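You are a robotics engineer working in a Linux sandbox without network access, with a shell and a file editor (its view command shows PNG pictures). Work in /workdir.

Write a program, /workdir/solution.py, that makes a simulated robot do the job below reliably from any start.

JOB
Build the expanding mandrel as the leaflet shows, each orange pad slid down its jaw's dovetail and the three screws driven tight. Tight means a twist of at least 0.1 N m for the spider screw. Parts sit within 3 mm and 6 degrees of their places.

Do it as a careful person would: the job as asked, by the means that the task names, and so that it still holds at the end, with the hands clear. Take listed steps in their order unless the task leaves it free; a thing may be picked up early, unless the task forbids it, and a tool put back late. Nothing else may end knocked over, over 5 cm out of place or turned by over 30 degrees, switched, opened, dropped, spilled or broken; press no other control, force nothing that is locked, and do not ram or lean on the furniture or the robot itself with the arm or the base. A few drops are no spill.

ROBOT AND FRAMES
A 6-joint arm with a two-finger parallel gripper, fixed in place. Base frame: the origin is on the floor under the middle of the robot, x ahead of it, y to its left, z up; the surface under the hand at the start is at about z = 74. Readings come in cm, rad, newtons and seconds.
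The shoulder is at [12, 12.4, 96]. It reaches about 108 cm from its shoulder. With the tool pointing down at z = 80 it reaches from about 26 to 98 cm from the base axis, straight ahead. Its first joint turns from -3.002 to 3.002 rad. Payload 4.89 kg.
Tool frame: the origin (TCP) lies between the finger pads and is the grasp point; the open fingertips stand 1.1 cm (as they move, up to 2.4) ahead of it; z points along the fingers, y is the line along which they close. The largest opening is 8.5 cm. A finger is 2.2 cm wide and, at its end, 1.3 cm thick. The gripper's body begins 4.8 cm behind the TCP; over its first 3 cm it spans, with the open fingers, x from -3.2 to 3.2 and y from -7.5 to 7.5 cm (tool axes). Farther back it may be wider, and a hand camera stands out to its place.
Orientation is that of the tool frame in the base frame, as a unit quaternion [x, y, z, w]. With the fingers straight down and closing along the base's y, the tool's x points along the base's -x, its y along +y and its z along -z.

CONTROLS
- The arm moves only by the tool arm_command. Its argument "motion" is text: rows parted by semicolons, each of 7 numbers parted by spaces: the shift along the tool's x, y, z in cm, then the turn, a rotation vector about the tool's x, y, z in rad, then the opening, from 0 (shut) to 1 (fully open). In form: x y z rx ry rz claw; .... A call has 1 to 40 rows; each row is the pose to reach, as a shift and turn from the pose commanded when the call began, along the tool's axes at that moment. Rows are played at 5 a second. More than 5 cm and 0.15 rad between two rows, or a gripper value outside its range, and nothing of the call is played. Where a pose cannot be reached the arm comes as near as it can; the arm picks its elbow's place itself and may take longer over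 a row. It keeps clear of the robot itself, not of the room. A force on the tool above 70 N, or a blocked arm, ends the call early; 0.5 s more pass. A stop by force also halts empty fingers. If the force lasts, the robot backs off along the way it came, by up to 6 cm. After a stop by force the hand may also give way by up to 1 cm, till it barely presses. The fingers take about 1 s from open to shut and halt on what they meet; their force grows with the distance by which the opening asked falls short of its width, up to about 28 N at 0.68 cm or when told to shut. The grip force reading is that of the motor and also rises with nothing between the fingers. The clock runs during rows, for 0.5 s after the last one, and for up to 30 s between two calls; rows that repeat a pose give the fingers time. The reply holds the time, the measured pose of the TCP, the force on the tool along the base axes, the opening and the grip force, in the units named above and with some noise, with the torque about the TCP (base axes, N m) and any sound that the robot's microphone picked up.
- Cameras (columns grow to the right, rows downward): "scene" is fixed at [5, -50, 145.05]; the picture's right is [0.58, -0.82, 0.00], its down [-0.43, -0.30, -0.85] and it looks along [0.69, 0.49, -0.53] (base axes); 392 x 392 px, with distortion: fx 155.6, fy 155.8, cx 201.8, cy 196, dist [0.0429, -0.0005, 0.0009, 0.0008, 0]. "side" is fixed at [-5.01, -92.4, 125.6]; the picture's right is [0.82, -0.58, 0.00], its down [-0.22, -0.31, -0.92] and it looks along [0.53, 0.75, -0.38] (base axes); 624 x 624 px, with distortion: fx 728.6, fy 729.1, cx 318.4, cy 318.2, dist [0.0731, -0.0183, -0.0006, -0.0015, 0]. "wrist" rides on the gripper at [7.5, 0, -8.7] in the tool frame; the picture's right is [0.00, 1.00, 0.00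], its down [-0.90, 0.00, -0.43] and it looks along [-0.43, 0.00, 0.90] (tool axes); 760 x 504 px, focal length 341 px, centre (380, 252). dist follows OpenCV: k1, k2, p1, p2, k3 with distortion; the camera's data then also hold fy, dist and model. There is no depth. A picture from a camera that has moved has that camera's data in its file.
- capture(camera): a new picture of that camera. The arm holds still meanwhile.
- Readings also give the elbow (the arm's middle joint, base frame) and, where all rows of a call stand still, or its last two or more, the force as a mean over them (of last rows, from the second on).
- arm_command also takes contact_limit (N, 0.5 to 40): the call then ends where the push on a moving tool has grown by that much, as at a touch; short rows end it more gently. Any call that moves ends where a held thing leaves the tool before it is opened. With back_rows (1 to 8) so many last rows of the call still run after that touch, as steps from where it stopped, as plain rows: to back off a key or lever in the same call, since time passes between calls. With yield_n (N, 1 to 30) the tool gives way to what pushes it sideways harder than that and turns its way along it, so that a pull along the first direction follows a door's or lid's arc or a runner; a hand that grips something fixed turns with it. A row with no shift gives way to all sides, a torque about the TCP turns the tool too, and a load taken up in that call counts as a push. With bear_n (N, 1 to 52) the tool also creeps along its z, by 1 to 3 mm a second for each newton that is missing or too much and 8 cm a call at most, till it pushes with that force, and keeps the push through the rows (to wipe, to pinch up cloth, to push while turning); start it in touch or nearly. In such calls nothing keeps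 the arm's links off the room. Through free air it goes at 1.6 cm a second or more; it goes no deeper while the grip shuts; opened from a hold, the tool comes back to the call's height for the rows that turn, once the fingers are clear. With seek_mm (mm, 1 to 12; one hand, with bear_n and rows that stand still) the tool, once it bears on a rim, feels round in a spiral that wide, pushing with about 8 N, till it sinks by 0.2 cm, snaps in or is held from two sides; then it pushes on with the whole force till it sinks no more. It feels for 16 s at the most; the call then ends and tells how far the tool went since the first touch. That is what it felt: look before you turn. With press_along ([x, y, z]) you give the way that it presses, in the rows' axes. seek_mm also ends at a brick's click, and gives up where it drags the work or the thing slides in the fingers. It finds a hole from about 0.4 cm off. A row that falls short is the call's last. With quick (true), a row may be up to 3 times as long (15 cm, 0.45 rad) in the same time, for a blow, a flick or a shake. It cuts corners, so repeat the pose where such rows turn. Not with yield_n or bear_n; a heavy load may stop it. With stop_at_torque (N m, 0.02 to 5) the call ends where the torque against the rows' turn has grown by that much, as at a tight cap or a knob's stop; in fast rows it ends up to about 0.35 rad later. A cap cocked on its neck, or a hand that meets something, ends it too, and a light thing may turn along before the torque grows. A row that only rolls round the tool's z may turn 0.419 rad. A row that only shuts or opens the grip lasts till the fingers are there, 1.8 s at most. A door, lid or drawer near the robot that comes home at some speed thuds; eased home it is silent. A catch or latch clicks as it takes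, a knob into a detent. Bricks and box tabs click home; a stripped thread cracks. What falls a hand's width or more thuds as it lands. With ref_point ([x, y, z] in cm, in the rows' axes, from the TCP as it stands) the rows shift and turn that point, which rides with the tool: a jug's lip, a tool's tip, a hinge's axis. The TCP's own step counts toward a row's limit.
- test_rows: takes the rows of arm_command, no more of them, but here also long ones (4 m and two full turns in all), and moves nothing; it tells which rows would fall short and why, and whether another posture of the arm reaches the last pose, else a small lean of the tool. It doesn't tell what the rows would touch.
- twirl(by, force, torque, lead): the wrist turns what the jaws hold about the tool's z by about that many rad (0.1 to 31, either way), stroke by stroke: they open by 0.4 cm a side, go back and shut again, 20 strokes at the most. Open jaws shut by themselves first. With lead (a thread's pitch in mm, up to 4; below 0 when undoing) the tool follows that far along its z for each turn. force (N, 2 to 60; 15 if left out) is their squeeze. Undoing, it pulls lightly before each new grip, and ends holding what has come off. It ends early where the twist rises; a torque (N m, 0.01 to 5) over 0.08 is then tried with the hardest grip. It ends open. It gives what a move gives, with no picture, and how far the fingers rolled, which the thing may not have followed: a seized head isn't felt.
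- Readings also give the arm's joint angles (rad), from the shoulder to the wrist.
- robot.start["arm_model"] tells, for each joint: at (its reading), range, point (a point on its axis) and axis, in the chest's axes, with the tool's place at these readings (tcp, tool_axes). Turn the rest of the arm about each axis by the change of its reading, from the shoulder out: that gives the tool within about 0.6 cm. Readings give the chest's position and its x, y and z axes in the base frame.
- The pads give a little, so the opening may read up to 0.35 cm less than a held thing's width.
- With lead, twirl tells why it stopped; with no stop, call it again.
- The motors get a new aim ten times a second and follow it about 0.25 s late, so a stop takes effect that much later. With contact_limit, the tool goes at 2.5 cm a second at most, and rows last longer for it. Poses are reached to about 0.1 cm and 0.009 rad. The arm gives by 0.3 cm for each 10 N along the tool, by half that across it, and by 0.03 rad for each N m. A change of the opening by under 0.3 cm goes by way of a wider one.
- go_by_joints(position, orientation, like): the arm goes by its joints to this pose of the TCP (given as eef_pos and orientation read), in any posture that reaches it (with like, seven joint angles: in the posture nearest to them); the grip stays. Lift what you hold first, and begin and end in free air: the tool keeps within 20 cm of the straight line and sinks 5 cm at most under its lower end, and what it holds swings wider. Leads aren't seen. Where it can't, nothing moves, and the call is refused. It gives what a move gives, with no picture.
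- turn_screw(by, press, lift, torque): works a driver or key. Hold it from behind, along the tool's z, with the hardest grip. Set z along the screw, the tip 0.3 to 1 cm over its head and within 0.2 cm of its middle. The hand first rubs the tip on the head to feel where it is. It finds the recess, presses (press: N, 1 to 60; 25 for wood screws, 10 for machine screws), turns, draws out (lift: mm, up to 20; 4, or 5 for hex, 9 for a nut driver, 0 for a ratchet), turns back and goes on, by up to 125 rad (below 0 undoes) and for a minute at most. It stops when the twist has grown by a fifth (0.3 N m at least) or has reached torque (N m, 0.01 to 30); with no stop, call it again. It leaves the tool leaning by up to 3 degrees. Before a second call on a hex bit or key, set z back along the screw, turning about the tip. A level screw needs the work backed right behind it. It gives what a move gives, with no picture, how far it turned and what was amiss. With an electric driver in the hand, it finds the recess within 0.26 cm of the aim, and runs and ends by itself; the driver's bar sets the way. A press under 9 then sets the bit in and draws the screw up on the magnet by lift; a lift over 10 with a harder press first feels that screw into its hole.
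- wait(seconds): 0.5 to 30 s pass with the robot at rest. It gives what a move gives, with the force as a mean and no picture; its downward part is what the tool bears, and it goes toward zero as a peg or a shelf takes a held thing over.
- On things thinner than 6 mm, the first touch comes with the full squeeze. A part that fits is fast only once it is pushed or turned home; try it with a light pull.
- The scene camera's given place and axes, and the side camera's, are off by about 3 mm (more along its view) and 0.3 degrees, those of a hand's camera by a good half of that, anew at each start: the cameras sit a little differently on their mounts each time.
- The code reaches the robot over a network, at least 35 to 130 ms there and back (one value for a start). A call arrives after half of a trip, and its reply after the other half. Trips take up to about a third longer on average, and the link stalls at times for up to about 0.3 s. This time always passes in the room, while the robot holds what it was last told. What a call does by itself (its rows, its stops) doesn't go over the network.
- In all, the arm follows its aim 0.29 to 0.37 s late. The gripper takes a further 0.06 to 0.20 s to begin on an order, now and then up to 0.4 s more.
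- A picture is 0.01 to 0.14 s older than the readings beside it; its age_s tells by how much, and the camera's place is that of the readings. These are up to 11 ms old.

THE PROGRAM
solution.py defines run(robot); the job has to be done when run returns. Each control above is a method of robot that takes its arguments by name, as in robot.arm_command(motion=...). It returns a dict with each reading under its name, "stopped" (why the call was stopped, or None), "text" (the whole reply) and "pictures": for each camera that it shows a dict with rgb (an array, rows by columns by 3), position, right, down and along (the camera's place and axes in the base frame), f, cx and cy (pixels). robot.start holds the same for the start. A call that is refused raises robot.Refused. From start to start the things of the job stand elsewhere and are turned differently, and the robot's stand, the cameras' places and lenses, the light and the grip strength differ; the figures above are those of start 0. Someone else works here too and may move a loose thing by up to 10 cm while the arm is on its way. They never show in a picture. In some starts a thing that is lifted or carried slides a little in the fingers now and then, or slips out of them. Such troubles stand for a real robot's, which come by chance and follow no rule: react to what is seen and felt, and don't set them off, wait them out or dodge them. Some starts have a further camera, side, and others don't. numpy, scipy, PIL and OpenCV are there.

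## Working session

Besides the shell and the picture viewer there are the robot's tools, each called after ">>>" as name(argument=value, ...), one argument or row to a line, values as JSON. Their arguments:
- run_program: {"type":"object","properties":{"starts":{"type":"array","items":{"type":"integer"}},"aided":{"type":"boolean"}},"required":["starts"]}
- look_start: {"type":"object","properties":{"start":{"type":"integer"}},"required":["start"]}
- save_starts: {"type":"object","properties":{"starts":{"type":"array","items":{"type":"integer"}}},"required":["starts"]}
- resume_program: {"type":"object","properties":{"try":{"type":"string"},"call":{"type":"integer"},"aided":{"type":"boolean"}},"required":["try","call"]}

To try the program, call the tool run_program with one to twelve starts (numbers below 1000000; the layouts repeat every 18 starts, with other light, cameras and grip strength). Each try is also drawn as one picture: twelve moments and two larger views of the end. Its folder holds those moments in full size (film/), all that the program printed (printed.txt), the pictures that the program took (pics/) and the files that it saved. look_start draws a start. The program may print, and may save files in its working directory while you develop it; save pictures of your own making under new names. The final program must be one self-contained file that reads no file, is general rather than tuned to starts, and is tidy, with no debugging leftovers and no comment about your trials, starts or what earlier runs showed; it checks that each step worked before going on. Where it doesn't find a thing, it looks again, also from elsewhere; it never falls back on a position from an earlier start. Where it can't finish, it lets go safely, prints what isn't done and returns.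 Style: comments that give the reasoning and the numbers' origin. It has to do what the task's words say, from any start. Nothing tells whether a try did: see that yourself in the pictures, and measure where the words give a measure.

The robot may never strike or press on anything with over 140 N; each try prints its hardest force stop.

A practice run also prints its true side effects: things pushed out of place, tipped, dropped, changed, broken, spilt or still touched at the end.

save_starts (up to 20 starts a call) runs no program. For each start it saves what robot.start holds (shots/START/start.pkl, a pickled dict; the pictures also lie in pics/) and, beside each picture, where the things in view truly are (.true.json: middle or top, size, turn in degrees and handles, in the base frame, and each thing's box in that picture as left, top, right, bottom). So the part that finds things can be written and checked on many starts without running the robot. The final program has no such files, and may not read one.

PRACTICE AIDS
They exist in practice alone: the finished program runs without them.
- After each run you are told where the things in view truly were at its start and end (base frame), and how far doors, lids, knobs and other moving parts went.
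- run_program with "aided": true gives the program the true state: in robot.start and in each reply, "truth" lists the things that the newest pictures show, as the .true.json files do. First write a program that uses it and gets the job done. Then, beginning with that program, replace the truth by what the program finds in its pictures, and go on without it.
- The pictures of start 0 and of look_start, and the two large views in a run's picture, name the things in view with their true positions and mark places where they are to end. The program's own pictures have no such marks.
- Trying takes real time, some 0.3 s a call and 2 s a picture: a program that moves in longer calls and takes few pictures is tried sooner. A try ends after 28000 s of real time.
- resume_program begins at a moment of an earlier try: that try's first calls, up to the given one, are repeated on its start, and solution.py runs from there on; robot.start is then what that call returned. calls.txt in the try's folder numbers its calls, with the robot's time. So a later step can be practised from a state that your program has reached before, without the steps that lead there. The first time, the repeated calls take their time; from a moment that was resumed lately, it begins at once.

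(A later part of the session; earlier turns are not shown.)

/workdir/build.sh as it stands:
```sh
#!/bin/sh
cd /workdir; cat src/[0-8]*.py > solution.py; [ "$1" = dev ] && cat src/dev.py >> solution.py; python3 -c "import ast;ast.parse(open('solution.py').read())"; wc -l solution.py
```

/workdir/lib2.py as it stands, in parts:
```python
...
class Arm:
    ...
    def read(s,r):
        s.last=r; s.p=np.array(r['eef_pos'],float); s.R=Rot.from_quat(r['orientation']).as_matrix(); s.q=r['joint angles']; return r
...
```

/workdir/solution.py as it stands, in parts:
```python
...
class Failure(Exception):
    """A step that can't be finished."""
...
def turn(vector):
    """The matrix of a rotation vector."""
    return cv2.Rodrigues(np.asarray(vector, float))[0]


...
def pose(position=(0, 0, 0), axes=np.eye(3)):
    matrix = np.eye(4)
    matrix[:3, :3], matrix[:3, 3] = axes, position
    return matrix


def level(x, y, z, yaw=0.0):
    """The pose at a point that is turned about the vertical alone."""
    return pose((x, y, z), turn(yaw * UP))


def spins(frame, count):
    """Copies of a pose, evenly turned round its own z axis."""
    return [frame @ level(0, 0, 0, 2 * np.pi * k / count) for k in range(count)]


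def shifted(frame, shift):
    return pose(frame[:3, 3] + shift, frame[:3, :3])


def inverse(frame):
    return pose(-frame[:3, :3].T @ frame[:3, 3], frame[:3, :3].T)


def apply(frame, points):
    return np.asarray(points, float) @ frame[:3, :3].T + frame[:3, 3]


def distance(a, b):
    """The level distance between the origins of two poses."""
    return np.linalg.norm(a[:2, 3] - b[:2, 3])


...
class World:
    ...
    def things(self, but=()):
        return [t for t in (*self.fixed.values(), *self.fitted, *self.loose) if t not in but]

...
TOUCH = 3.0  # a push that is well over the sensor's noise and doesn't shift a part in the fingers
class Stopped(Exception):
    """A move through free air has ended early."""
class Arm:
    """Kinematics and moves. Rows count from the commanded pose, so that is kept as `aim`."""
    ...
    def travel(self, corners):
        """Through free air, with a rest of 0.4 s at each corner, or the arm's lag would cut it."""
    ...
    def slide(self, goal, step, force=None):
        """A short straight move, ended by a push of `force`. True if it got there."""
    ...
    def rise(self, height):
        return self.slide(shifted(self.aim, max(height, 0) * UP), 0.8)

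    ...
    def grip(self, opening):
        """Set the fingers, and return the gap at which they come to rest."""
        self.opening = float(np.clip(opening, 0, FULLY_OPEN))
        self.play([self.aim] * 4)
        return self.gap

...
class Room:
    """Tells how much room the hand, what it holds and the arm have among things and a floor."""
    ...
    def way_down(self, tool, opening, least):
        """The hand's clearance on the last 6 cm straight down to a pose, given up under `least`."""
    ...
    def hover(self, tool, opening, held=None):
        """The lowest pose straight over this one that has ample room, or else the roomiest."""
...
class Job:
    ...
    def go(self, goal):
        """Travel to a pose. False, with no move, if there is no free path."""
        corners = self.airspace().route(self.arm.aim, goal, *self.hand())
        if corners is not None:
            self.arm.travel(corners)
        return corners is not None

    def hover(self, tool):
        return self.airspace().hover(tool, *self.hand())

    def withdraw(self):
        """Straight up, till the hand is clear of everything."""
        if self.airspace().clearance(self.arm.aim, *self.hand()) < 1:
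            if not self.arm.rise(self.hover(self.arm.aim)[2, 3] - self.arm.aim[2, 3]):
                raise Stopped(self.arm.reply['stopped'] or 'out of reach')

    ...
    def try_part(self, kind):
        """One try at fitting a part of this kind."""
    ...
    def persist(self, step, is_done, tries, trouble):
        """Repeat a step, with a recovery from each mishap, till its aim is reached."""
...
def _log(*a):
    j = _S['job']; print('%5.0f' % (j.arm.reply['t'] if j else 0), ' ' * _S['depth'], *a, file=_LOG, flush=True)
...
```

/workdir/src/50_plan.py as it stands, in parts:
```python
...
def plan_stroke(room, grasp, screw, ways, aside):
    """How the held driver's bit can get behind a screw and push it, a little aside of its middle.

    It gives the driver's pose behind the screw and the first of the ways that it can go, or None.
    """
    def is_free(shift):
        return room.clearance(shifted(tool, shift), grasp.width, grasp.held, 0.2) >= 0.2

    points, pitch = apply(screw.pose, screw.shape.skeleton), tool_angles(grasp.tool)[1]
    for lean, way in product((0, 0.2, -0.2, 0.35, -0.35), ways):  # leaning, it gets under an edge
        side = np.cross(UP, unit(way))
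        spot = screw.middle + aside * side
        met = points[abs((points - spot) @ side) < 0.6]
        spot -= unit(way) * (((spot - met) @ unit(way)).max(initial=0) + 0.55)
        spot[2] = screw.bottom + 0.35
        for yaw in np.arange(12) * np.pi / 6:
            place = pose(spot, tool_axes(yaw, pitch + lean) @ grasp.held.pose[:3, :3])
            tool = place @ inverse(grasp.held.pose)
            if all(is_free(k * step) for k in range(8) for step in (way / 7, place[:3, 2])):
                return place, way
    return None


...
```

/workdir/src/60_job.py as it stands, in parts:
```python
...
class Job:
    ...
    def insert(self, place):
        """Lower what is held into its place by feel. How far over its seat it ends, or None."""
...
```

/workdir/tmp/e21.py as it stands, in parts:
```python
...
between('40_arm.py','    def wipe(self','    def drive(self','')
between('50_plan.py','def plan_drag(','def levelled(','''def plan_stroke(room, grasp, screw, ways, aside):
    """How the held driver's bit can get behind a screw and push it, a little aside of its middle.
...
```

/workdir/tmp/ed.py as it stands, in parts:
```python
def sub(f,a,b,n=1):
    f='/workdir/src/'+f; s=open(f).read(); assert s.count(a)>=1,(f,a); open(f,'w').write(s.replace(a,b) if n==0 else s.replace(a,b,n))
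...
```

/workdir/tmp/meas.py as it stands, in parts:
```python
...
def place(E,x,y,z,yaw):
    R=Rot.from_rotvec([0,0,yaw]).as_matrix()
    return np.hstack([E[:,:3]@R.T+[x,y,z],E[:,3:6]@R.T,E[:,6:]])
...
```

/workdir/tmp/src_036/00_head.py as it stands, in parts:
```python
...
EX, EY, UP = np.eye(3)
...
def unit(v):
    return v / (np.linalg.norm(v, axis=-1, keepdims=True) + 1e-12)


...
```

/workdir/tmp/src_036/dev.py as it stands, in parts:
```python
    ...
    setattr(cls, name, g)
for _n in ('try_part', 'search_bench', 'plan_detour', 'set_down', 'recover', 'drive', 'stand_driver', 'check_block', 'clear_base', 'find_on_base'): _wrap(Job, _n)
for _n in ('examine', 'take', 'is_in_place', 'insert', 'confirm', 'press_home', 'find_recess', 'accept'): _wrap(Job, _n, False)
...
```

```bash
cd /workdir && cat tmp/ed.py && python3 - <<'E'
import sys; sys.path.insert(0,'tmp')
from ed import *
import inspect
print(inspect.signature(sub))
E
cat src/30_world.py | sed -n 1,310p
```

```text
def sub(f,a,b,n=1):
    f='/workdir/src/'+f; s=open(f).read(); assert s.count(a)>=1,(f,a); open(f,'w').write(s.replace(a,b) if n==0 else s.replace(a,b,n))
def between(f,a,b,new):
    f='/workdir/src/'+f; s=open(f).read(); i=s.index(a); j=s.index(b,i) if b else len(s); open(f,'w').write(s[:i]+new+s[j:])
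(f, a, b, n=1)
# ---------------------------------------------------------------------------------------------
# What is known of the bench
# ---------------------------------------------------------------------------------------------

PARTS = {'spring': 1, 'jaw': 6, 'pad': 6, 'cone': 1, 'spider': 1, 'screw': 3}  # in leaflet order

# For a patch of colour: the kinds that it may be, by the radius in cm of a circle that fits in.
SUSPECTS = (('grey', 'cone', 2.6, 7), ('grey', 'jaw', 0.8, 4), ('grey', 'strip', 1.1, 2.6),
            ('grey', 'screw', 0.2, 1), ('orange', 'pad', 0.5, 4), ('blue', 'spider', 0.9, 3),
            ('green', 'spring', 0.6, 2.5), ('yellow', 'driver', 1.2, 4))

DOUBTFUL = 5  # after so many vain tries, a thing may be something else that looks like a part
LEANING = pose((0, 0, 0.18), turn(0.7 * EY))  # a screw with its neck on the edge of a lug

CELLS = plane_grid(np.array([0, 0, TABLE]), 130, 261)  # a map of the bench in cells of 1 cm


def cell_distances(point):
    """Each cell's level distance from a point."""
    return np.linalg.norm(CELLS[..., :2] - point[:2], axis=2)


def on_map(values, points):
    """The values of a map of the bench under these points."""
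    return View.sample(values, points[..., :2] - CELLS[0, 0, :2] + 0.5)


def find_bench(picture):
    """The bench's warmth and middle: it is the warmest plain area of 500 cm2 within reach."""
    camera, cells = Camera(picture, camera_pose(picture)), CELLS[::3, ::3]
    cells = cells[camera.shows(cells) & (abs(np.hypot(cells[..., 0], cells[..., 1]) - 70) < 35)]
    light, warm, green = (View.sample(image, camera.project(cells))
                          for image in log_colours(picture['rgb']))
    cells, warm = (values[(light > 3.7) & (abs(green) < 0.1)] for values in (cells, warm))
    if not len(warm):
        raise Failure('the bench is not to be seen')
    area = 9 * (abs(warm - warm[:, None]) < 0.04).sum(1)
    warmest = warm[area >= min(500, area.max())].max()
    tint = warm[np.argmax(area * (abs(warm - warmest) < 0.1))]
    return tint, np.median(cells[abs(warm - tint) < 0.05], axis=0)


def largest_patch(mask):
    count, labels, stats, _ = cv2.connectedComponentsWithStats(np.uint8(mask))
    return labels == 1 + stats[1:, cv2.CC_STAT_AREA].argmax() if count > 1 else mask


def opened(mask, size):
    """The mask without whatever is narrower than `size`."""
    return cv2.morphologyEx(np.uint8(mask), cv2.MORPH_OPEN, np.ones((size, size))) > 0


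def turn_driver(views, driver, ways):
    """Its yellow body looks much alike from all sides, so chuck and bar tell how it is turned.

    Of that many turns about its length, the one is taken that has the bar's red end right.
    """
    def count(colour, points):
        return sum(view.sample(view.classes[colour], view.project(points)).sum() for view in views)

    chuck, red_end = cylinder(0.7, 9, 11.5), box(-2.9, -2.2, -0.3, 0.3, 10, 10.8)
    if driver.rest:
        end_for_end = driver.pose @ pose((0, 0, CHUCK + BIT_TO_TOP - 0.15), turn(np.pi * EX))
        driver.pose = min(driver.pose, end_for_end, key=lambda f: count('table', apply(f, chuck)))
    driver.pose = max(spins(driver.pose, ways), key=lambda f: count('orange', apply(f, red_end)))


class World:
    """The bench top, the fixed things on it, the parts that are fitted and those still loose."""

    def __init__(self):
        self.fixed, self.fitted, self.loose = {}, [], []
        self.bare = np.zeros(CELLS.shape[:2], bool)  # cells that were seen to be bench top
        self.inset = np.zeros(CELLS.shape[:2], np.float32)  # a cell's distance from the edge
        self.sight = np.zeros(CELLS.shape[:2])  # the best px to the cm at which a cell was seen

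    def things(self, but=()):
        return [t for t in (*self.fixed.values(), *self.fitted, *self.loose) if t not in but]

    def missing(self):
        known = [thing.kind for thing in self.things() if thing.tries < DOUBTFUL]
        return [kind for kind, count in {**PARTS, 'driver': 1}.items() if known.count(kind) < count]

    def add(self, thing):
        if thing.kind == 'driver' and not thing.rest:
            self.fixed['driver'] = thing
        else:
            self.loose.append(thing)

    def remove(self, thing):
        self.loose = [other for other in self.loose if other is not thing]
        self.fixed = {name: other for name, other in self.fixed.items() if other is not thing}

    def doubt(self, point, radius):
        """Count the bench round a point as not yet seen."""
        self.sight[cell_distances(point) < radius] = 0

    def room_left(self, but=()):
        """Each cell's distance from the nearest thing."""
        free = np.ones(self.bare.shape, np.uint8)
        for thing in self.things(but):
            for corners in thing.shape.solids:
                cells = np.round(apply(thing.pose, corners)[:, :2] - CELLS[0, 0, :2])
                cv2.fillConvexPoly(free, cv2.convexHull(np.int32(cells)), 0)
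        return cv2.distanceTransform(free, cv2.DIST_L2, 3)

    def map_bench(self, view):
        self.bare |= view.sample(view.classes['table'], view.project(CELLS)) > 0.9
        cells = np.argwhere(largest_patch(opened(self.bare, 3)))[:, ::-1]
        top = np.zeros(self.bare.shape, np.uint8)
        if len(cells):
            cv2.fillConvexPoly(top, cv2.convexHull(np.int32(cells)), 1)
        self.inset = cv2.distanceTransform(top, cv2.DIST_L2, 3)

    def evidence(self, view, colour, but=()):
        """For each pixel: 1 where it has that colour, -1 on bare bench, and -0.01 on anything else;
        but 0 off the bench and where a known thing may account for that colour."""
        on_bench = on_map(self.inset, view.on_plane(view.pixel_grid(4), TABLE)) > 1
        on_bench = cv2.resize(np.uint8(on_bench), view.free.shape[::-1]) > 0
        # Any thing may glint grey; the leaflet and the driver have many colours.
        alike = [thing for thing in self.things(but) if colour in ('grey', thing.shape.colour)
                 or thing.kind in ('leaflet', 'driver')]
        values = np.select([view.classes[colour], view.classes['table']], [1, -1], -0.01)
        return np.float32(values * (view.free & on_bench & ~view.cover(alike, 0.25)))

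    def may_lean(self, kind, point):
        """Whether this is a screw so near a lug that it may have tipped onto it."""
        lugs = [apply(self.fixed[name].pose, (0, side * y, 0)) for side in (-1, 1)
                for name, y in (('base', 11.3), ('holder', 6.5)) if name in self.fixed]
        return kind == 'screw' and any(np.linalg.norm((lug - point)[:2]) < 3.3 for lug in lugs)

    def match(self, view, kind, near, span, evidence, but=()):
        """A thing of that kind near a point and its merit, if the view bears one out."""
        by_lug = self.may_lean(kind, near)
        rests = SHAPES[kind].rests + [LEANING] * by_lug
        thing, support = search(view, kind, rests, near, span, evidence, self.things(but))
        if thing is None:
            return None, 0.0
        if kind == 'driver':
            turn_driver([view], thing, 4)
        share, against, masked, spill = agreement(view, thing, evidence)
        share += 0.25 * masked * by_lug  # against the lug, only its edges can speak for it
        thing.sight = view.scale(thing.middle) * share * min(1.0, support + 0.3)
        merit = support + share - 2 * spill  # 1.15 or more for parts, under 1 for slivers of edges
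        # Steel may mirror the bench, so clear edges make up for some of the bench's colour.
        allowed = max(0.25, support - 0.3) * (1 - masked)
        sound = merit > 1.05 and min(share, support) > 0.3 and against < allowed
        return (thing, merit - against) if sound else (None, 0.0)

    def settle(self, views, thing):
        """Fit a thing to views from several sides, as lying flat or as propped on another thing."""
        others, shape, flat, slanted = self.things([thing]), thing.shape, [], []

        def gap(guess):
            return min(guess.gap(other) for other in others)

        for view in views:
            evidence = self.evidence(view, shape.colour, [thing])
            for rest in shape.rests + [LEANING] * self.may_lean(thing.kind, thing.middle):
                guess = search(view, thing.kind, [rest], thing.middle, 0.5 + 0.5 * shape.radius,
                               evidence, others)[0]
                if guess is not None and rest is LEANING:
                    slanted.append(guess)
                elif guess is not None:
                    flat.append((refine(views, guess, others, ON_TABLE), guess))
        flat.sort(key=lambda pair: -pair[0])
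        for (_, guess), tilt in product(flat[:4], (0 * EX, EX, -EX, EY, -EY)):
            if gap(guess) < 1:
                slanted.append(guess.at(moved(guess, np.r_[0, 0, 0, 0.4 * tilt])).grounded())
        # A free fit always does a little better, so it is marked down; and it needs a prop.
        slanted = [(refine(views, guess, others, FREE) - 0.08, guess) for guess in slanted]
        propped = [(support, guess.grounded()) for support, guess in slanted
                   if abs(guess.bottom - TABLE) < 0.4 and abs(gap(guess)) < 0.3]
        best = best_guess(views, [pair for pair in flat if gap(pair[1]) > -0.3] + propped, others)
        if best is not None:
            thing.pose, thing.sight = best.pose, max(view.scale(best.middle) for view in views)
            if thing.kind == 'driver':
                turn_driver(views, thing, 4)

    def find_fixed(self, views, kind, least_radius):
        """The best match of a large thing in any of the views."""
        found = [(None, 0.0)]
        for view in views:
            evidence = self.evidence(view, SHAPES[kind].colour)
            found += [self.match(view, kind, middle, radius, evidence)
                      for middle, radius in self.patches(view, evidence > 0, 2)
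                      if radius > least_radius]
        return max(found, key=lambda match: match[1])[0]

    @staticmethod
    def patches(view, mask, limit):
        """Middle and radius of the largest circles that fit into the mask, one after another.

        The caller may clear more of the mask between two of them.
        """
        for _ in range(limit):
            depth = cv2.distanceTransform(
                cv2.morphologyEx(np.uint8(mask), cv2.MORPH_CLOSE, np.ones((3, 3))), cv2.DIST_L2, 3)
            _, px, _, pixel = cv2.minMaxLoc(depth)
            if px < 2.5:
                return
            middle = view.on_plane(np.add(pixel, 0.5), TABLE + 1.5)
            mask &= cv2.circle(np.ones(mask.shape, np.uint8), pixel, int(1.5 * px) + 1, 0, -1) > 0
            yield middle, px / view.scale(middle)

    def add_base(self, views):
        """Find the base's round plate; how it is turned is left for closer views."""
        plate = self.find_fixed(views, 'plate', 6)
        if plate is not None:
            self.fixed['base'] = Thing('base', plate.pose)
        return plate is not None

    def turn_base(self, views):
        """Turn the base till its posts match, and then by thirds till its dark blue lugs do."""
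        base = self.fixed['base']

        def edges_met(frame):
            miss, weight, *_ = all_equations(views, base.at(frame), 3.0, ())
            return weight[abs(miss) < 2].sum()

        def lug_warmth(frame):
            lugs = [apply(end, box(-0.7, 0.7, 11, 12.3, LUG, LUG)) for end in spins(frame, 2)]
            return max(np.median([view.sample(view.warm, view.project(lug)).mean()
                                  for view in views if view.shows(lug).all()] or [0])
                       for lug in lugs)

        base.pose = min(spins(max(spins(base.pose, 150)[:50], key=edges_met), 3), key=lug_warmth)

    def add_holder(self, views):
        """Find the block; the driver stands in it with its bit 0.5 cm over the bench."""
        holder = self.find_fixed(views, 'holder', 1.5)
        if holder is not None:
            self.fixed.update(holder=holder, driver=Thing('driver', shifted(holder.pose, 0.5 * UP)))
        return holder is not None

    def add_leaflet(self, views):
        """The leaflet covers the one large stretch that no view shows bare; a side is its foot."""
        covered = ~self.bare & (self.inset > 1) & (self.room_left() > 2)
        cells = np.float32(CELLS[largest_patch(opened(covered, 4))][:, :2])
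        if len(cells) < 120:
            return False
        corners = cv2.approxPolyDP(cv2.convexHull(cells), 2.5, True)[:, 0].astype(float)
        found = [(0.0, None)]
        for a, b in zip(corners, np.roll(corners, 1, 0)):
            along, length = unit(b - a), np.linalg.norm(b - a)
            back = along[::-1] * (-1, 1)
            back *= np.sign(back @ (corners.mean(0) - a))
            # Other things may hide one end of the foot, or lengthen it; the foot faces the robot.
            for foot in (a + 21 * along, b - 21 * along) * bool(length > 20 and back @ a > 0):
                leaflet = Thing('leaflet', level(*foot, TABLE, np.arctan2(back[1], back[0])))
                support = [fit(views, leaflet, reach, self.things()) for reach in (3.0, 1.5)][-1]
                found.append((support, leaflet))
        support, leaflet = max(found, key=lambda match: match[0])
        if support > 0.35:
            self.fixed.update(leaflet=leaflet, wall=Thing('wall', leaflet.pose))
        return support > 0.35

    def see(self, view):
        """Bring the list of loose things up to date with a picture."""
        for thing in list(self.loose):
            self._review(view, thing)
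        for colour in dict.fromkeys(suspect[0] for suspect in SUSPECTS):
            self._discover(view, colour)
        self.map_bench(view)
        # A cell counts as seen if a small part on it would stand out against the bare bench.
        covered = view.sample(view.cover(self.things(), 0.4), view.project(CELLS + 1.5 * UP))
        cells = (self.inset > 0) & view.shows(CELLS) & (covered == 0)
        self.sight[cells] = np.maximum(self.sight[cells], view.scale(CELLS[cells]))

    def _review(self, view, thing):
        """Forget a thing that has gone; measure it again if this view is clearly better."""
        if not view.shows(thing.middle):
            return
        evidence = self.evidence(view, thing.shape.colour, [thing])
        share, against, _, _ = agreement(view, thing, evidence)
        scale = view.scale(thing.middle)
        seems_gone = against > 0.35 and scale > 0.4 * thing.sight
        if seems_gone or scale * share > 1.35 * thing.sight:
            better = self.match(view, thing.kind, thing.middle, 1.0, evidence, [thing])[0]
            if better is not None and (seems_gone or better.sight > thing.sight):
                thing.pose, thing.sight = better.pose, better.sight
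            elif seems_gone:
                self.loose.remove(thing)

    def _discover(self, view, colour):
        evidence = self.evidence(view, colour)
        mask = evidence > 0
        for middle, radius in self.patches(view, mask, 12):
            found = [self.match(view, kind, middle, 0.5 + 0.6 * SHAPES[kind].radius, evidence)
                     for shade, kind, low, high in SUSPECTS
                     if shade == colour and low < radius < high and view.scale(middle) > 6]
            thing = max(found, key=lambda match: match[1], default=(None,))[0]
            if thing is not None and self._admit(thing):
                evidence = self.evidence(view, colour)
                mask &= evidence > 0

    def _admit(self, thing):
        """Two things can't share a place: the larger or the better seen one is believed."""
        rivals = [other for other in self.things() if thing.gap(other) < -0.4
                  or thing.shape.clearance(apply(inverse(thing.pose), [other.middle]))[0] < 0]
        if any(other not in self.loose
               or other.sight * other.shape.radius > thing.sight * thing.shape.radius
               for other in rivals):
            return False
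        self.loose = [other for other in self.loose if other not in rivals] + [thing]
        return True
```

```bash
cd /workdir && python3 - <<'E'
import sys; sys.path.insert(0,'tmp')
from ed import *
sub('50_plan.py',"""    for lean, way in product((0, 0.2, -0.2, 0.35, -0.35), ways):  # leaning, it gets under an edge
        side = np.cross(UP, unit(way))
""","""    options = product((0, 0.2, -0.2, 0.35, -0.35), enumerate(ways))  # leaning, it gets under edges
    for lean, (_, way) in sorted(options, key=lambda option: 15 * abs(option[0]) + option[1][0]):
        side = np.cross(UP, unit(way))
""")
s=open('src/dev.py').read()
s=s.replace("'clear_base', 'find_on_base'): _wrap","'clear_base', 'find_on_base', 'rake', 'align_spider'): _wrap")
open('src/dev.py','w').write(s)
E
./build.sh dev; cd tmp; OMP_NUM_THREADS=1 timeout 500 python3 t79.py 5 11.5 40 035_start234
```

```text
2429 solution.py
(np.float64(-3.1391616692410445), np.float64(0.0)) 18
r10.0 a-1 20/71 0/56 0/34 2s; r10.0 a-7 -- -- 20/77 6s; r10.0 a-8 11/70 0/50 0/40 2s; r10.0 a54 0/80 0/40 0/50 2s; r10.1 a54 -- 20/58 0/77 4s; r10.3 a-44 0/64 0/19 0/56 2s; r10.4 a-46 -- 0/64 0/71 3s; r10.4 a18 -- -- -- 5s; r10.5 a-46 0/59 0/44 0/31 1s; r10.5 a43 11/73 0/62 0/58 2s; r10.6 a52 0/79 11/4 0/49 1s; r10.7 a10 0/69 0/51 0/54 1s; r10.8 a-41 -- 0/68 11/67 4s; r10.8 a58 0/50 0/40 0/20 1s; r10.9 a-52 -- 0/64 0/71 3s; r10.9 a31 0/56 0/86 0/56 0s; r11.0 a21 -- 20/49 11/56 3s; r11.0 a24 0/64 0/64 0/64 0s; r11.2 a-55 0/3 0/3 0/3 0s; r11.2 a11 0/77 0/77 0/77 0s; r11.2 a35 0/82 11/53 0/52 2s; r11.2 a54 0/85 0/50 0/70 2s; r11.3 a-45 0/28 -- 11/32 3s; r11.3 a-7 11/85 11/50 0/55 2s; r11.3 a2 11/74 0/59 0/61 3s; r7.0 a-12 -- -- -- 5s; r7.3 a-12 -- -- -- 5s; r7.3 a47 0/7 0/8 -- 3s; r7.4 a-48 0/10 0/10 0/10 0s; r7.4 a46 0/9 0/9 --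 4s; r8.1 a-4 11/45 0/45 0/45 0s; r8.7 a58 0/1 0/1 0/1 0s; r8.8 a49 0/8 0/8 -- 7s; r9.5 a1 0/35 0/5 0/40 1s; r9.6 a-10 0/4 0/4 0/19 0s; r9.6 a13 0/9 20/21 11/24 1s; r9.7 a46 0/16 0/16 0/44 1s; r9.7 a55 0/5 0/5 11/20 1s; r9.8 a42 -- -- 20/73 5s; r9.9 a-49 0/85 0/55 0/35 2s
```

```bash
cd /workdir && sed -n 1,262p src/10_shapes.py | grep -n -i -A28 "def base_shape\|'base'" | head -90; grep -n "PLATE\b\|POST\b\|POST_RADIUS\|PLATE_RADIUS" src/10_shapes.py | head -8
```

```text
151:    'base': Shape(
152-        [_PLATE] + around(cylinder(0.67, PLATE, POST, POST_RADIUS), 3),
153-        marks=around(circle(0.38, POST, POST_RADIUS), 3) + [circle(0.46, SPINDLE)],
154-        vague=[_UNDER_PLATE, cylinder(0.68, PLATE, SPINDLE, sides=10),
155-               box(-1.4, 1.4, -12.5, 12.5, 0, LUG), box(-0.6, 0.6, -11.9, 11.9, 0, 1.05)]
156-        + around(box(3.4, 9.75, -1.55, 1.55, PLATE, RIM), 6, np.pi / 6), shiny=True),  # pockets
157-    'holder': Shape([box(-3.5, 3.5, -5.25, 5.25, 0, HOLDER)], marks=[circle(0.45, HOLDER)],
158-                    vague=[box(-1.4, 1.4, -7.75, 7.75, 0, LUG)], colour='wood', spin=np.pi),
159-    'driver': Shape(
160-        [prism([(s * x, t * y) for x, y in ((2.2, 1.7), (1.9, 2.05)) for s in (-1, 1)
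161-                for t in (-1, 1)], CHUCK, BIT_TO_TOP - 0.15)],
162-        vague=[box(-3.2, 2.1, -0.6, 0.6, 9.6, 11.2), cylinder(1.3, 8.5, CHUCK, sides=8),
163-               cylinder(0.35, 0, 8.5, sides=6)],  # bar, chuck and bit
164-        colour='yellow', downs=(-UP, EX)),  # lying on -x would push the bar's red end in
165-    'leaflet': Shape([np.array([(x, y, z) for x, z in ((0, 0), (15, 27), (17, 27), (17, 0))
166-                                for y in (-21, 21)], float)]),
167-    'wall': Shape([box(18, 24, -70, 70, 0, 90)]),  # in the leaflet's frame: the bench's back
168-    'strip': Shape([box(-6.5, 6.5, -1.5, 1.5, 0, 1)], spin=np.pi),
169-    'spring': Shape([cylinder(1.22, 0, 1.8)], colour='green', spin=0, downs=(-UP, EX)),
170-    'jaw': Shape(_jaw_solids(), shiny=True, downs=(-UP, EY, -EY, -EX, (1, 0, 0.2), UP)),
171-    'pad': Shape(_pad_solids(), colour='orange', downs=(-UP, -EX, EX, EY)),
172-    'cone': Shape([np.vstack([circle(4.05, 0, sides=36), circle(4.5, 2.24, sides=36)]),
173-                   cylinder(1.8, 2.24, 4.0)], marks=[circle(0.75, 4.0)], shiny=True, spin=0),
174-    'spider': Shape(
175-        [cylinder(1.7, 0, 1.8)] + around(box(1, 6.6, -0.77, 0.77, 0, EYE), 3)
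176-        + around(cylinder(0.95, 0, EYE, POST_RADIUS), 3),
177-        marks=[circle(0.76, 1.8)], colour='blue', spin=2 * np.pi / 3),
178-    'screw': Shape([np.vstack([cylinder(0.53, 1.4, 1.7), circle(0.42, 1.8)]),
179-                    cylinder(0.28, 0, 1.4)], spin=0, downs=(-UP, (1, 0, -0.2))),
120:PLATE, RIM, POST, SPINDLE = 2.6, 3.27, 8.48, 10.7
121:PLATE_RADIUS, POST_RADIUS = 9.97, 7.0
147:_PLATE, _UNDER_PLATE = cylinder(PLATE_RADIUS, 1.4, PLATE, sides=60), cylinder(9.3, 0, 1.4)
150:    'plate': Shape([_PLATE], vague=[_UNDER_PLATE], shiny=True, spin=0),
152:        [_PLATE] + around(cylinder(0.67, PLATE, POST, POST_RADIUS), 3),
153:        marks=around(circle(0.38, POST, POST_RADIUS), 3) + [circle(0.46, SPINDLE)],
154:        vague=[_UNDER_PLATE, cylinder(0.68, PLATE, SPINDLE, sides=10),
156:        + around(box(3.4, 9.75, -1.55, 1.55, PLATE, RIM), 6, np.pi / 6), shiny=True),  # pockets
```

```bash
cd /workdir && cat > tmp/inject5.py <<'E'


# dev only: short test of align_spider and rake on the bare base
_LIMIT = 900
def _fp(self):
    for kind, count in (('spider', 1), ('screw', 2)):
        self.persist(lambda: self.try_part(kind), lambda: [t.kind for t in self.world.fitted].count(kind) == count, 20, f'a {kind} would not go')
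    raise Failure('test over')
Job.fit_parts = _fp
_S['turned'] = False; _S['drops'] = 0; _S['deny'] = False
_rel = Job.release
def _rl(self, place):
    if self.held.held.kind == 'spider' and not _S['turned'] and distance(place, self.world.fixed['base'].pose) < 12:
        _S['turned'] = True; a = np.radians([4, -3, 2.5, -5][int(abs(self.robot.start['eef_pos'][0] * 100)) % 4])
        self.arm.rise(0.05); c = place[:3, 3]
        self.arm.travel([pose(c, turn(a * UP)) @ pose(-c) @ self.arm.aim]); _log('INJECT turned', np.degrees(a))
    return _rel(self, place)
Job.release = _rl
_carry = Job.carry
def _c(self, place):
    base = self.world.fixed['base']
    if self.held.held.kind == 'screw' and distance(place, base.pose) < 12 and _S['drops'] == sum(t.kind == 'screw' for t in self.world.fitted) and _S['drops'] < 2:
        k = (int(abs(self.robot.start['eef_pos'][1] * 100)) + _S['drops']) % 4; _S['drops'] += 1
        r, a, z = [(8.3, 60, 3.0), (10.7, 20, 1.5), (8.6, -60, 3.0), (11.0, 80, 1.8)][k]; a = np.radians(a)
        room = Room(self.arm, self.world.things()); self.withdraw()
        for dz, to in product(np.arange(0, 8, .5), spins(base.pose @ level(r * np.cos(a), r * np.sin(a), z), 12)):
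            to = shifted(to, dz * UP) @ inverse(self.held.held.pose)
            if room.way_down(to, self.held.width + 1, 0.2) >= 0.2 and self.go(self.hover(to)): break
        self.arm.slide(to, 0.5, TOUCH)
        self.arm.grip(self.held.width + 1); _log('stop', self.arm.tool[:3, 3], 'INJECTED left the tool', k, dz); _S['deny'] = True
        self.arm.rise(3); raise Stopped('injected')
    return _carry(self, place)
Job.carry = _c
_pa = Job.plan_aside
def _a(self, thing, *a):
    if thing.kind == 'screw' and _S['deny']: return None
    return _pa(self, thing, *a)
Job.plan_aside = _a
_pm2 = plan_move
def plan_move(arm, things, thing, *a):
    if thing.kind == 'screw' and _S['deny'] and distance(thing.pose, _S['job'].world.fixed['base'].pose) < 14: return None
    return _pm2(arm, things, thing, *a)
_rk = Job.rake
def _k(self, screw):
    _S['deny'] = False; return _rk(self, screw)
Job.rake = _k
_sl = Arm.slide
def _sd(self, goal, step, force=None):
    r = _sl(self, goal, step, force); j = _S['job']
    import sys
    if sys._getframe(1).f_code.co_name == 'rake': _log('rake slide', r, apply(self.tool, j.held.held.pose[:3, 3]), self.reply['contact_force'])
    return r
Arm.slide = _sd
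E
./build.sh dev; cat tmp/inject5.py >> solution.py; python3 -c "import ast;ast.parse(open('solution.py').read())"
```

```text
2429 solution.py
```

>>> run_program(
  starts=[240,241,243,245],
  aided=true,
)

```text
start 240: the program ran to its end; ended at 917 s after 349 calls; force stops 0; side effects: none; picture: runs/037_start240/film.png
truly, at the start (base frame, cm): mandrel jaw middle [85.9, 10.8, 76.1], turned -129.0 degrees; orange rubber pad middle [54.4, 32.3, 75.7], turned 17.0 degrees; mandrel jaw middle [77.3, 8.7, 76.1], turned 162.0 degrees; orange rubber pad middle [65.1, 56.6, 75.7], turned -175.0 degrees; mandrel jaw middle [85.2, 26.2, 76.1], turned 124.0 degrees; orange rubber pad middle [52.8, 41.6, 75.7], turned -13.0 degrees; mandrel jaw middle [95.8, -8.4, 76.1], turned -72.0 degrees; orange rubber pad middle [81.2, 18.6, 75.7], turned -5.0 degrees; mandrel jaw middle [85.7, -1.8, 76.1], turned 42.0 degrees; orange rubber pad middle [45.5, 38.7, 75.7], turned -68.0 degrees; mandrel jaw middle [93.2, 0.8, 76.1], turned -101.0 degrees; orange rubber pad middle [58.6, 20.4, 75.7], turned 133.0 degrees; green return spring middle [85.8, 17.5, 74.9], turned 127.0 degrees; white spreader cone middle [67.4, 41.8, 76.0], turned -56.0 degrees; blue retaining spider middle [51.1, 52.8, 74.9], turned -180.0 degrees; spider screw middle [61.4, 51.5, 74.9], turned 123.0 degrees
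truly, at the end (base frame, cm): mandrel jaw middle [85.9, 10.8, 76.1], turned -129.0 degrees; orange rubber pad middle [54.4, 32.3, 75.7], turned 17.0 degrees; mandrel jaw middle [77.3, 8.7, 76.1], turned 162.0 degrees; orange rubber pad middle [65.1, 56.6, 75.7], turned -175.0 degrees; mandrel jaw middle [85.2, 26.2, 76.1], turned 124.0 degrees; orange rubber pad middle [52.8, 41.6, 75.7], turned -13.0 degrees; mandrel jaw middle [95.8, -8.4, 76.1], turned -72.0 degrees; orange rubber pad middle [81.2, 18.6, 75.7], turned -5.0 degrees; mandrel jaw middle [85.7, -1.8, 76.1], turned 42.0 degrees; orange rubber pad middle [45.5, 38.7, 75.7], turned -68.0 degrees; mandrel jaw middle [93.2, 0.8, 76.1], turned -101.0 degrees; orange rubber pad middle [58.6, 20.4, 75.7], turned 133.0 degrees; green return spring middle [85.8, 17.5, 74.9], turned 127.0 degrees; white spreader cone middle [67.4, 41.8, 76.0], turned -56.0 degrees; blue retaining spider middle [72.2, 23.2, 83.4], turned 74.0 degrees; spider screw middle [71.9, 11.9, 74.4], turned 114.0 degrees
^^^^^^^^^^^^^^^^^^^^^^^^^^^^^^^^
  File "solution.py", line 2478, in _sd
    r = _sl(self, goal, step, force); j = _S['job']
  File "solution.py", line 1202, in slide
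    if not self.play(poses + poses[-1:], **({'contact_limit': force} if force else {})):
           ~~~~~~~~~^^^^^^^^^^^^^^^^^^^^^^^^^^^^^^^^^^^^^^^^^^^^^^^^^^^^^^^^^^^^^^^^^^^
  File "solution.py", line 2383, in _p
    if self.reply['t'] - self.robot.start['t'] > _LIMIT: raise RuntimeError('dev time limit')
                                                         ^^^^^^^^^^^^^^^^^^^^^^^^^^^^^^^^^^^^
RuntimeError: dev time limit

start 241: the program ran to its end; ended at 849 s after 317 calls; force stops 0; side effects: none; picture: runs/037_start241/film.png
truly, at the start (base frame, cm): mandrel jaw middle [99.2, 3.1, 76.1], turned -99.0 degrees; orange rubber pad middle [67.4, 5.7, 75.7], turned -25.0 degrees; mandrel jaw middle [100.4, -5.5, 76.1], turned -26.0 degrees; orange rubber pad middle [54.0, 25.9, 75.7], turned -71.0 degrees; mandrel jaw middle [82.3, -5.9, 76.1], turned 72.0 degrees; orange rubber pad middle [52.5, 33.2, 75.7], turned 53.0 degrees; mandrel jaw middle [95.9, 22.8, 76.1], turned -75.0 degrees; orange rubber pad middle [53.7, 20.3, 75.7], turned 1.0 degrees; mandrel jaw middle [84.9, 20.9, 76.1], turned 180.0 degrees; orange rubber pad middle [34.9, 43.7, 75.7], turned -27.0 degrees; mandrel jaw middle [76.7, 2.7, 76.1], turned 115.0 degrees; orange rubber pad middle [55.1, 47.9, 75.7], turned -9.0 degrees; green return spring middle [44.9, 34.1, 74.9], turned -28.0 degrees; white spreader cone middle [72.7, 44.2, 76.0], turned 1.0 degrees; blue retaining spider middle [43.9, 56.5, 74.9], turned -98.0 degrees; spider screw middle [76.2, 28.2, 74.4], turned -74.0 degrees
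truly, at the end (base frame, cm): mandrel jaw middle [99.2, 3.1, 76.1], turned -99.0 degrees; orange rubber pad middle [67.4, 5.7, 75.7], turned -25.0 degrees; mandrel jaw middle [100.4, -5.5, 76.1], turned -26.0 degrees; orange rubber pad middle [54.0, 25.9, 75.7], turned -71.0 degrees; mandrel jaw middle [82.3, -5.9, 76.1], turned 72.0 degrees; orange rubber pad middle [52.5, 33.2, 75.7], turned 53.0 degrees; mandrel jaw middle [95.9, 22.8, 76.1], turned -75.0 degrees; orange rubber pad middle [53.7, 20.3, 75.7], turned 1.0 degrees; mandrel jaw middle [84.9, 20.9, 76.1], turned 180.0 degrees; orange rubber pad middle [34.9, 43.7, 75.7], turned -27.0 degrees; mandrel jaw middle [76.7, 2.7, 76.1], turned 115.0 degrees; orange rubber pad middle [55.1, 47.9, 75.7], turned -9.0 degrees; green return spring middle [44.9, 34.1, 74.9], turned -28.0 degrees; white spreader cone middle [72.7, 44.2, 76.0], turned 1.0 degrees; blue retaining spider middle [70.1, 20.4, 83.4], turned -165.0 degrees; spider screw middle [68.6, 25.5, 83.2], turned 111.0 degrees
Stopped: test over
Not done: 1 spring(s) not fitted, 6 jaw(s) not fitted, 6 pad(s) not fitted, 1 cone(s) not fitted, 1 screw(s) not fitted, 3 screw(s) not tight

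start 243: the program ran to its end; ended at 904 s after 303 calls; force stops 0; side effects: none; picture: runs/037_start243/film.png
truly, at the start (base frame, cm): mandrel jaw middle [90.2, 9.0, 76.1], turned -31.0 degrees; orange rubber pad middle [50.7, 25.6, 75.7], turned -99.0 degrees; mandrel jaw middle [79.4, 2.0, 76.1], turned -9.0 degrees; orange rubber pad middle [29.6, 51.5, 75.7], turned -1.0 degrees; mandrel jaw middle [86.5, -2.0, 76.1], turned 178.0 degrees; orange rubber pad middle [33.2, 43.9, 75.7], turned -59.0 degrees; mandrel jaw middle [77.6, 21.8, 76.1], turned 66.0 degrees; orange rubber pad middle [52.3, 36.4, 75.7], turned -147.0 degrees; mandrel jaw middle [81.7, 14.1, 76.1], turned -58.0 degrees; orange rubber pad middle [41.8, 39.6, 75.7], turned 1.0 degrees; mandrel jaw middle [100.3, 3.9, 76.1], turned 77.0 degrees; orange rubber pad middle [41.9, 33.7, 75.7], turned -75.0 degrees; green return spring middle [67.7, 12.7, 74.9], turned -139.0 degrees; white spreader cone middle [64.5, 51.6, 76.0], turned 90.0 degrees; blue retaining spider middle [46.8, 54.8, 74.9], turned 86.0 degrees; spider screw middle [60.0, 40.0, 74.9], turned 100.0 degrees
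truly, at the end (base frame, cm): mandrel jaw middle [90.2, 9.0, 76.1], turned -31.0 degrees; orange rubber pad middle [50.7, 25.6, 75.7], turned -99.0 degrees; mandrel jaw middle [79.4, 2.0, 76.1], turned -9.0 degrees; orange rubber pad middle [29.6, 51.5, 75.7], turned -1.0 degrees; mandrel jaw middle [86.5, -2.0, 76.1], turned 178.0 degrees; orange rubber pad middle [33.2, 43.9, 75.7], turned -59.0 degrees; mandrel jaw middle [78.4, 18.9, 76.1], turned 73.0 degrees; orange rubber pad middle [52.3, 36.4, 75.7], turned -147.0 degrees; mandrel jaw middle [81.7, 14.1, 76.1], turned -58.0 degrees; orange rubber pad middle [41.8, 39.6, 75.7], turned 1.0 degrees; mandrel jaw middle [100.3, 3.9, 76.1], turned 77.0 degrees; orange rubber pad middle [41.9, 33.7, 75.7], turned -75.0 degrees; green return spring middle [67.7, 12.7, 74.9], turned -139.0 degrees; white spreader cone middle [64.5, 51.6, 76.0], turned 90.0 degrees; blue retaining spider middle [64.9, 25.4, 83.4], turned -165.0 degrees; spider screw middle [60.0, 40.0, 74.9], turned 100.0 degrees
^^^^^^^^^^^^^^^^^^^^^^^^^^^^^^^^
  File "solution.py", line 2478, in _sd
    r = _sl(self, goal, step, force); j = _S['job']
  File "solution.py", line 1202, in slide
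    if not self.play(poses + poses[-1:], **({'contact_limit': force} if force else {})):
           ~~~~~~~~~^^^^^^^^^^^^^^^^^^^^^^^^^^^^^^^^^^^^^^^^^^^^^^^^^^^^^^^^^^^^^^^^^^^
  File "solution.py", line 2383, in _p
    if self.reply['t'] - self.robot.start['t'] > _LIMIT: raise RuntimeError('dev time limit')
                                                         ^^^^^^^^^^^^^^^^^^^^^^^^^^^^^^^^^^^^
RuntimeError: dev time limit

start 245: the program ran to its end; ended at 905 s after 339 calls; force stops 0; side effects: none; picture: runs/037_start245/film.png
truly, at the start (base frame, cm): mandrel jaw middle [85.6, 15.4, 76.1], turned 0.0 degrees; orange rubber pad middle [51.4, 35.7, 75.7], turned -176.0 degrees; mandrel jaw middle [75.5, 15.5, 76.1], turned 154.0 degrees; orange rubber pad middle [59.7, 48.9, 75.7], turned 58.0 degrees; mandrel jaw middle [93.6, 11.5, 76.1], turned -95.0 degrees; orange rubber pad middle [47.4, 41.9, 75.7], turned 36.0 degrees; mandrel jaw middle [83.5, 22.2, 76.1], turned 123.0 degrees; orange rubber pad middle [48.6, 53.4, 75.7], turned -107.0 degrees; mandrel jaw middle [80.8, 32.1, 76.1], turned 121.0 degrees; orange rubber pad middle [33.8, 48.6, 75.7], turned 68.0 degrees; mandrel jaw middle [81.9, 8.5, 76.1], turned -53.0 degrees; orange rubber pad middle [39.0, 42.9, 75.7], turned -122.0 degrees; green return spring middle [50.5, 63.1, 74.9], turned -128.0 degrees; white spreader cone middle [65.9, 64.6, 76.0], turned 20.0 degrees; blue retaining spider middle [39.0, 66.9, 74.9], turned -72.0 degrees; spider screw middle [66.9, 22.3, 74.9], turned 116.0 degrees
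truly, at the end (base frame, cm): mandrel jaw middle [85.6, 15.4, 76.1], turned 0.0 degrees; orange rubber pad middle [51.4, 35.7, 75.7], turned -176.0 degrees; mandrel jaw middle [75.5, 15.5, 76.1], turned 154.0 degrees; orange rubber pad middle [59.7, 48.9, 75.7], turned 58.0 degrees; mandrel jaw middle [93.6, 11.5, 76.1], turned -95.0 degrees; orange rubber pad middle [47.4, 41.9, 75.7], turned 36.0 degrees; mandrel jaw middle [83.5, 22.2, 76.1], turned 123.0 degrees; orange rubber pad middle [48.6, 53.4, 75.7], turned -107.0 degrees; mandrel jaw middle [80.8, 32.1, 76.1], turned 121.0 degrees; orange rubber pad middle [33.8, 48.6, 75.7], turned 68.0 degrees; mandrel jaw middle [81.9, 8.5, 76.1], turned -53.0 degrees; orange rubber pad middle [39.0, 42.9, 75.7], turned -122.0 degrees; green return spring middle [50.5, 63.1, 74.9], turned -128.0 degrees; white spreader cone middle [65.9, 64.6, 76.0], turned 20.0 degrees; blue retaining spider middle [64.9, 35.3, 83.4], turned -165.0 degrees; spider screw middle [72.0, 24.7, 74.8], turned 95.0 degrees
 FULLY_OPEN)) > 1.2 and self.go(tool):
                                                                              ~~~~~~~^^^^^^
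  File "solution.py", line 1609, in go
    self.arm.travel(corners)
    ~~~~~~~~~~~~~~~^^^^^^^^^
  File "solution.py", line 1192, in travel
    if not self.play(poses[:count]):
           ~~~~~~~~~^^^^^^^^^^^^^^^
  File "solution.py", line 2383, in _p
    if self.reply['t'] - self.robot.start['t'] > _LIMIT: raise RuntimeError('dev time limit')
                                                         ^^^^^^^^^^^^^^^^^^^^^^^^^^^^^^^^^^^^
RuntimeError: dev time limit
```

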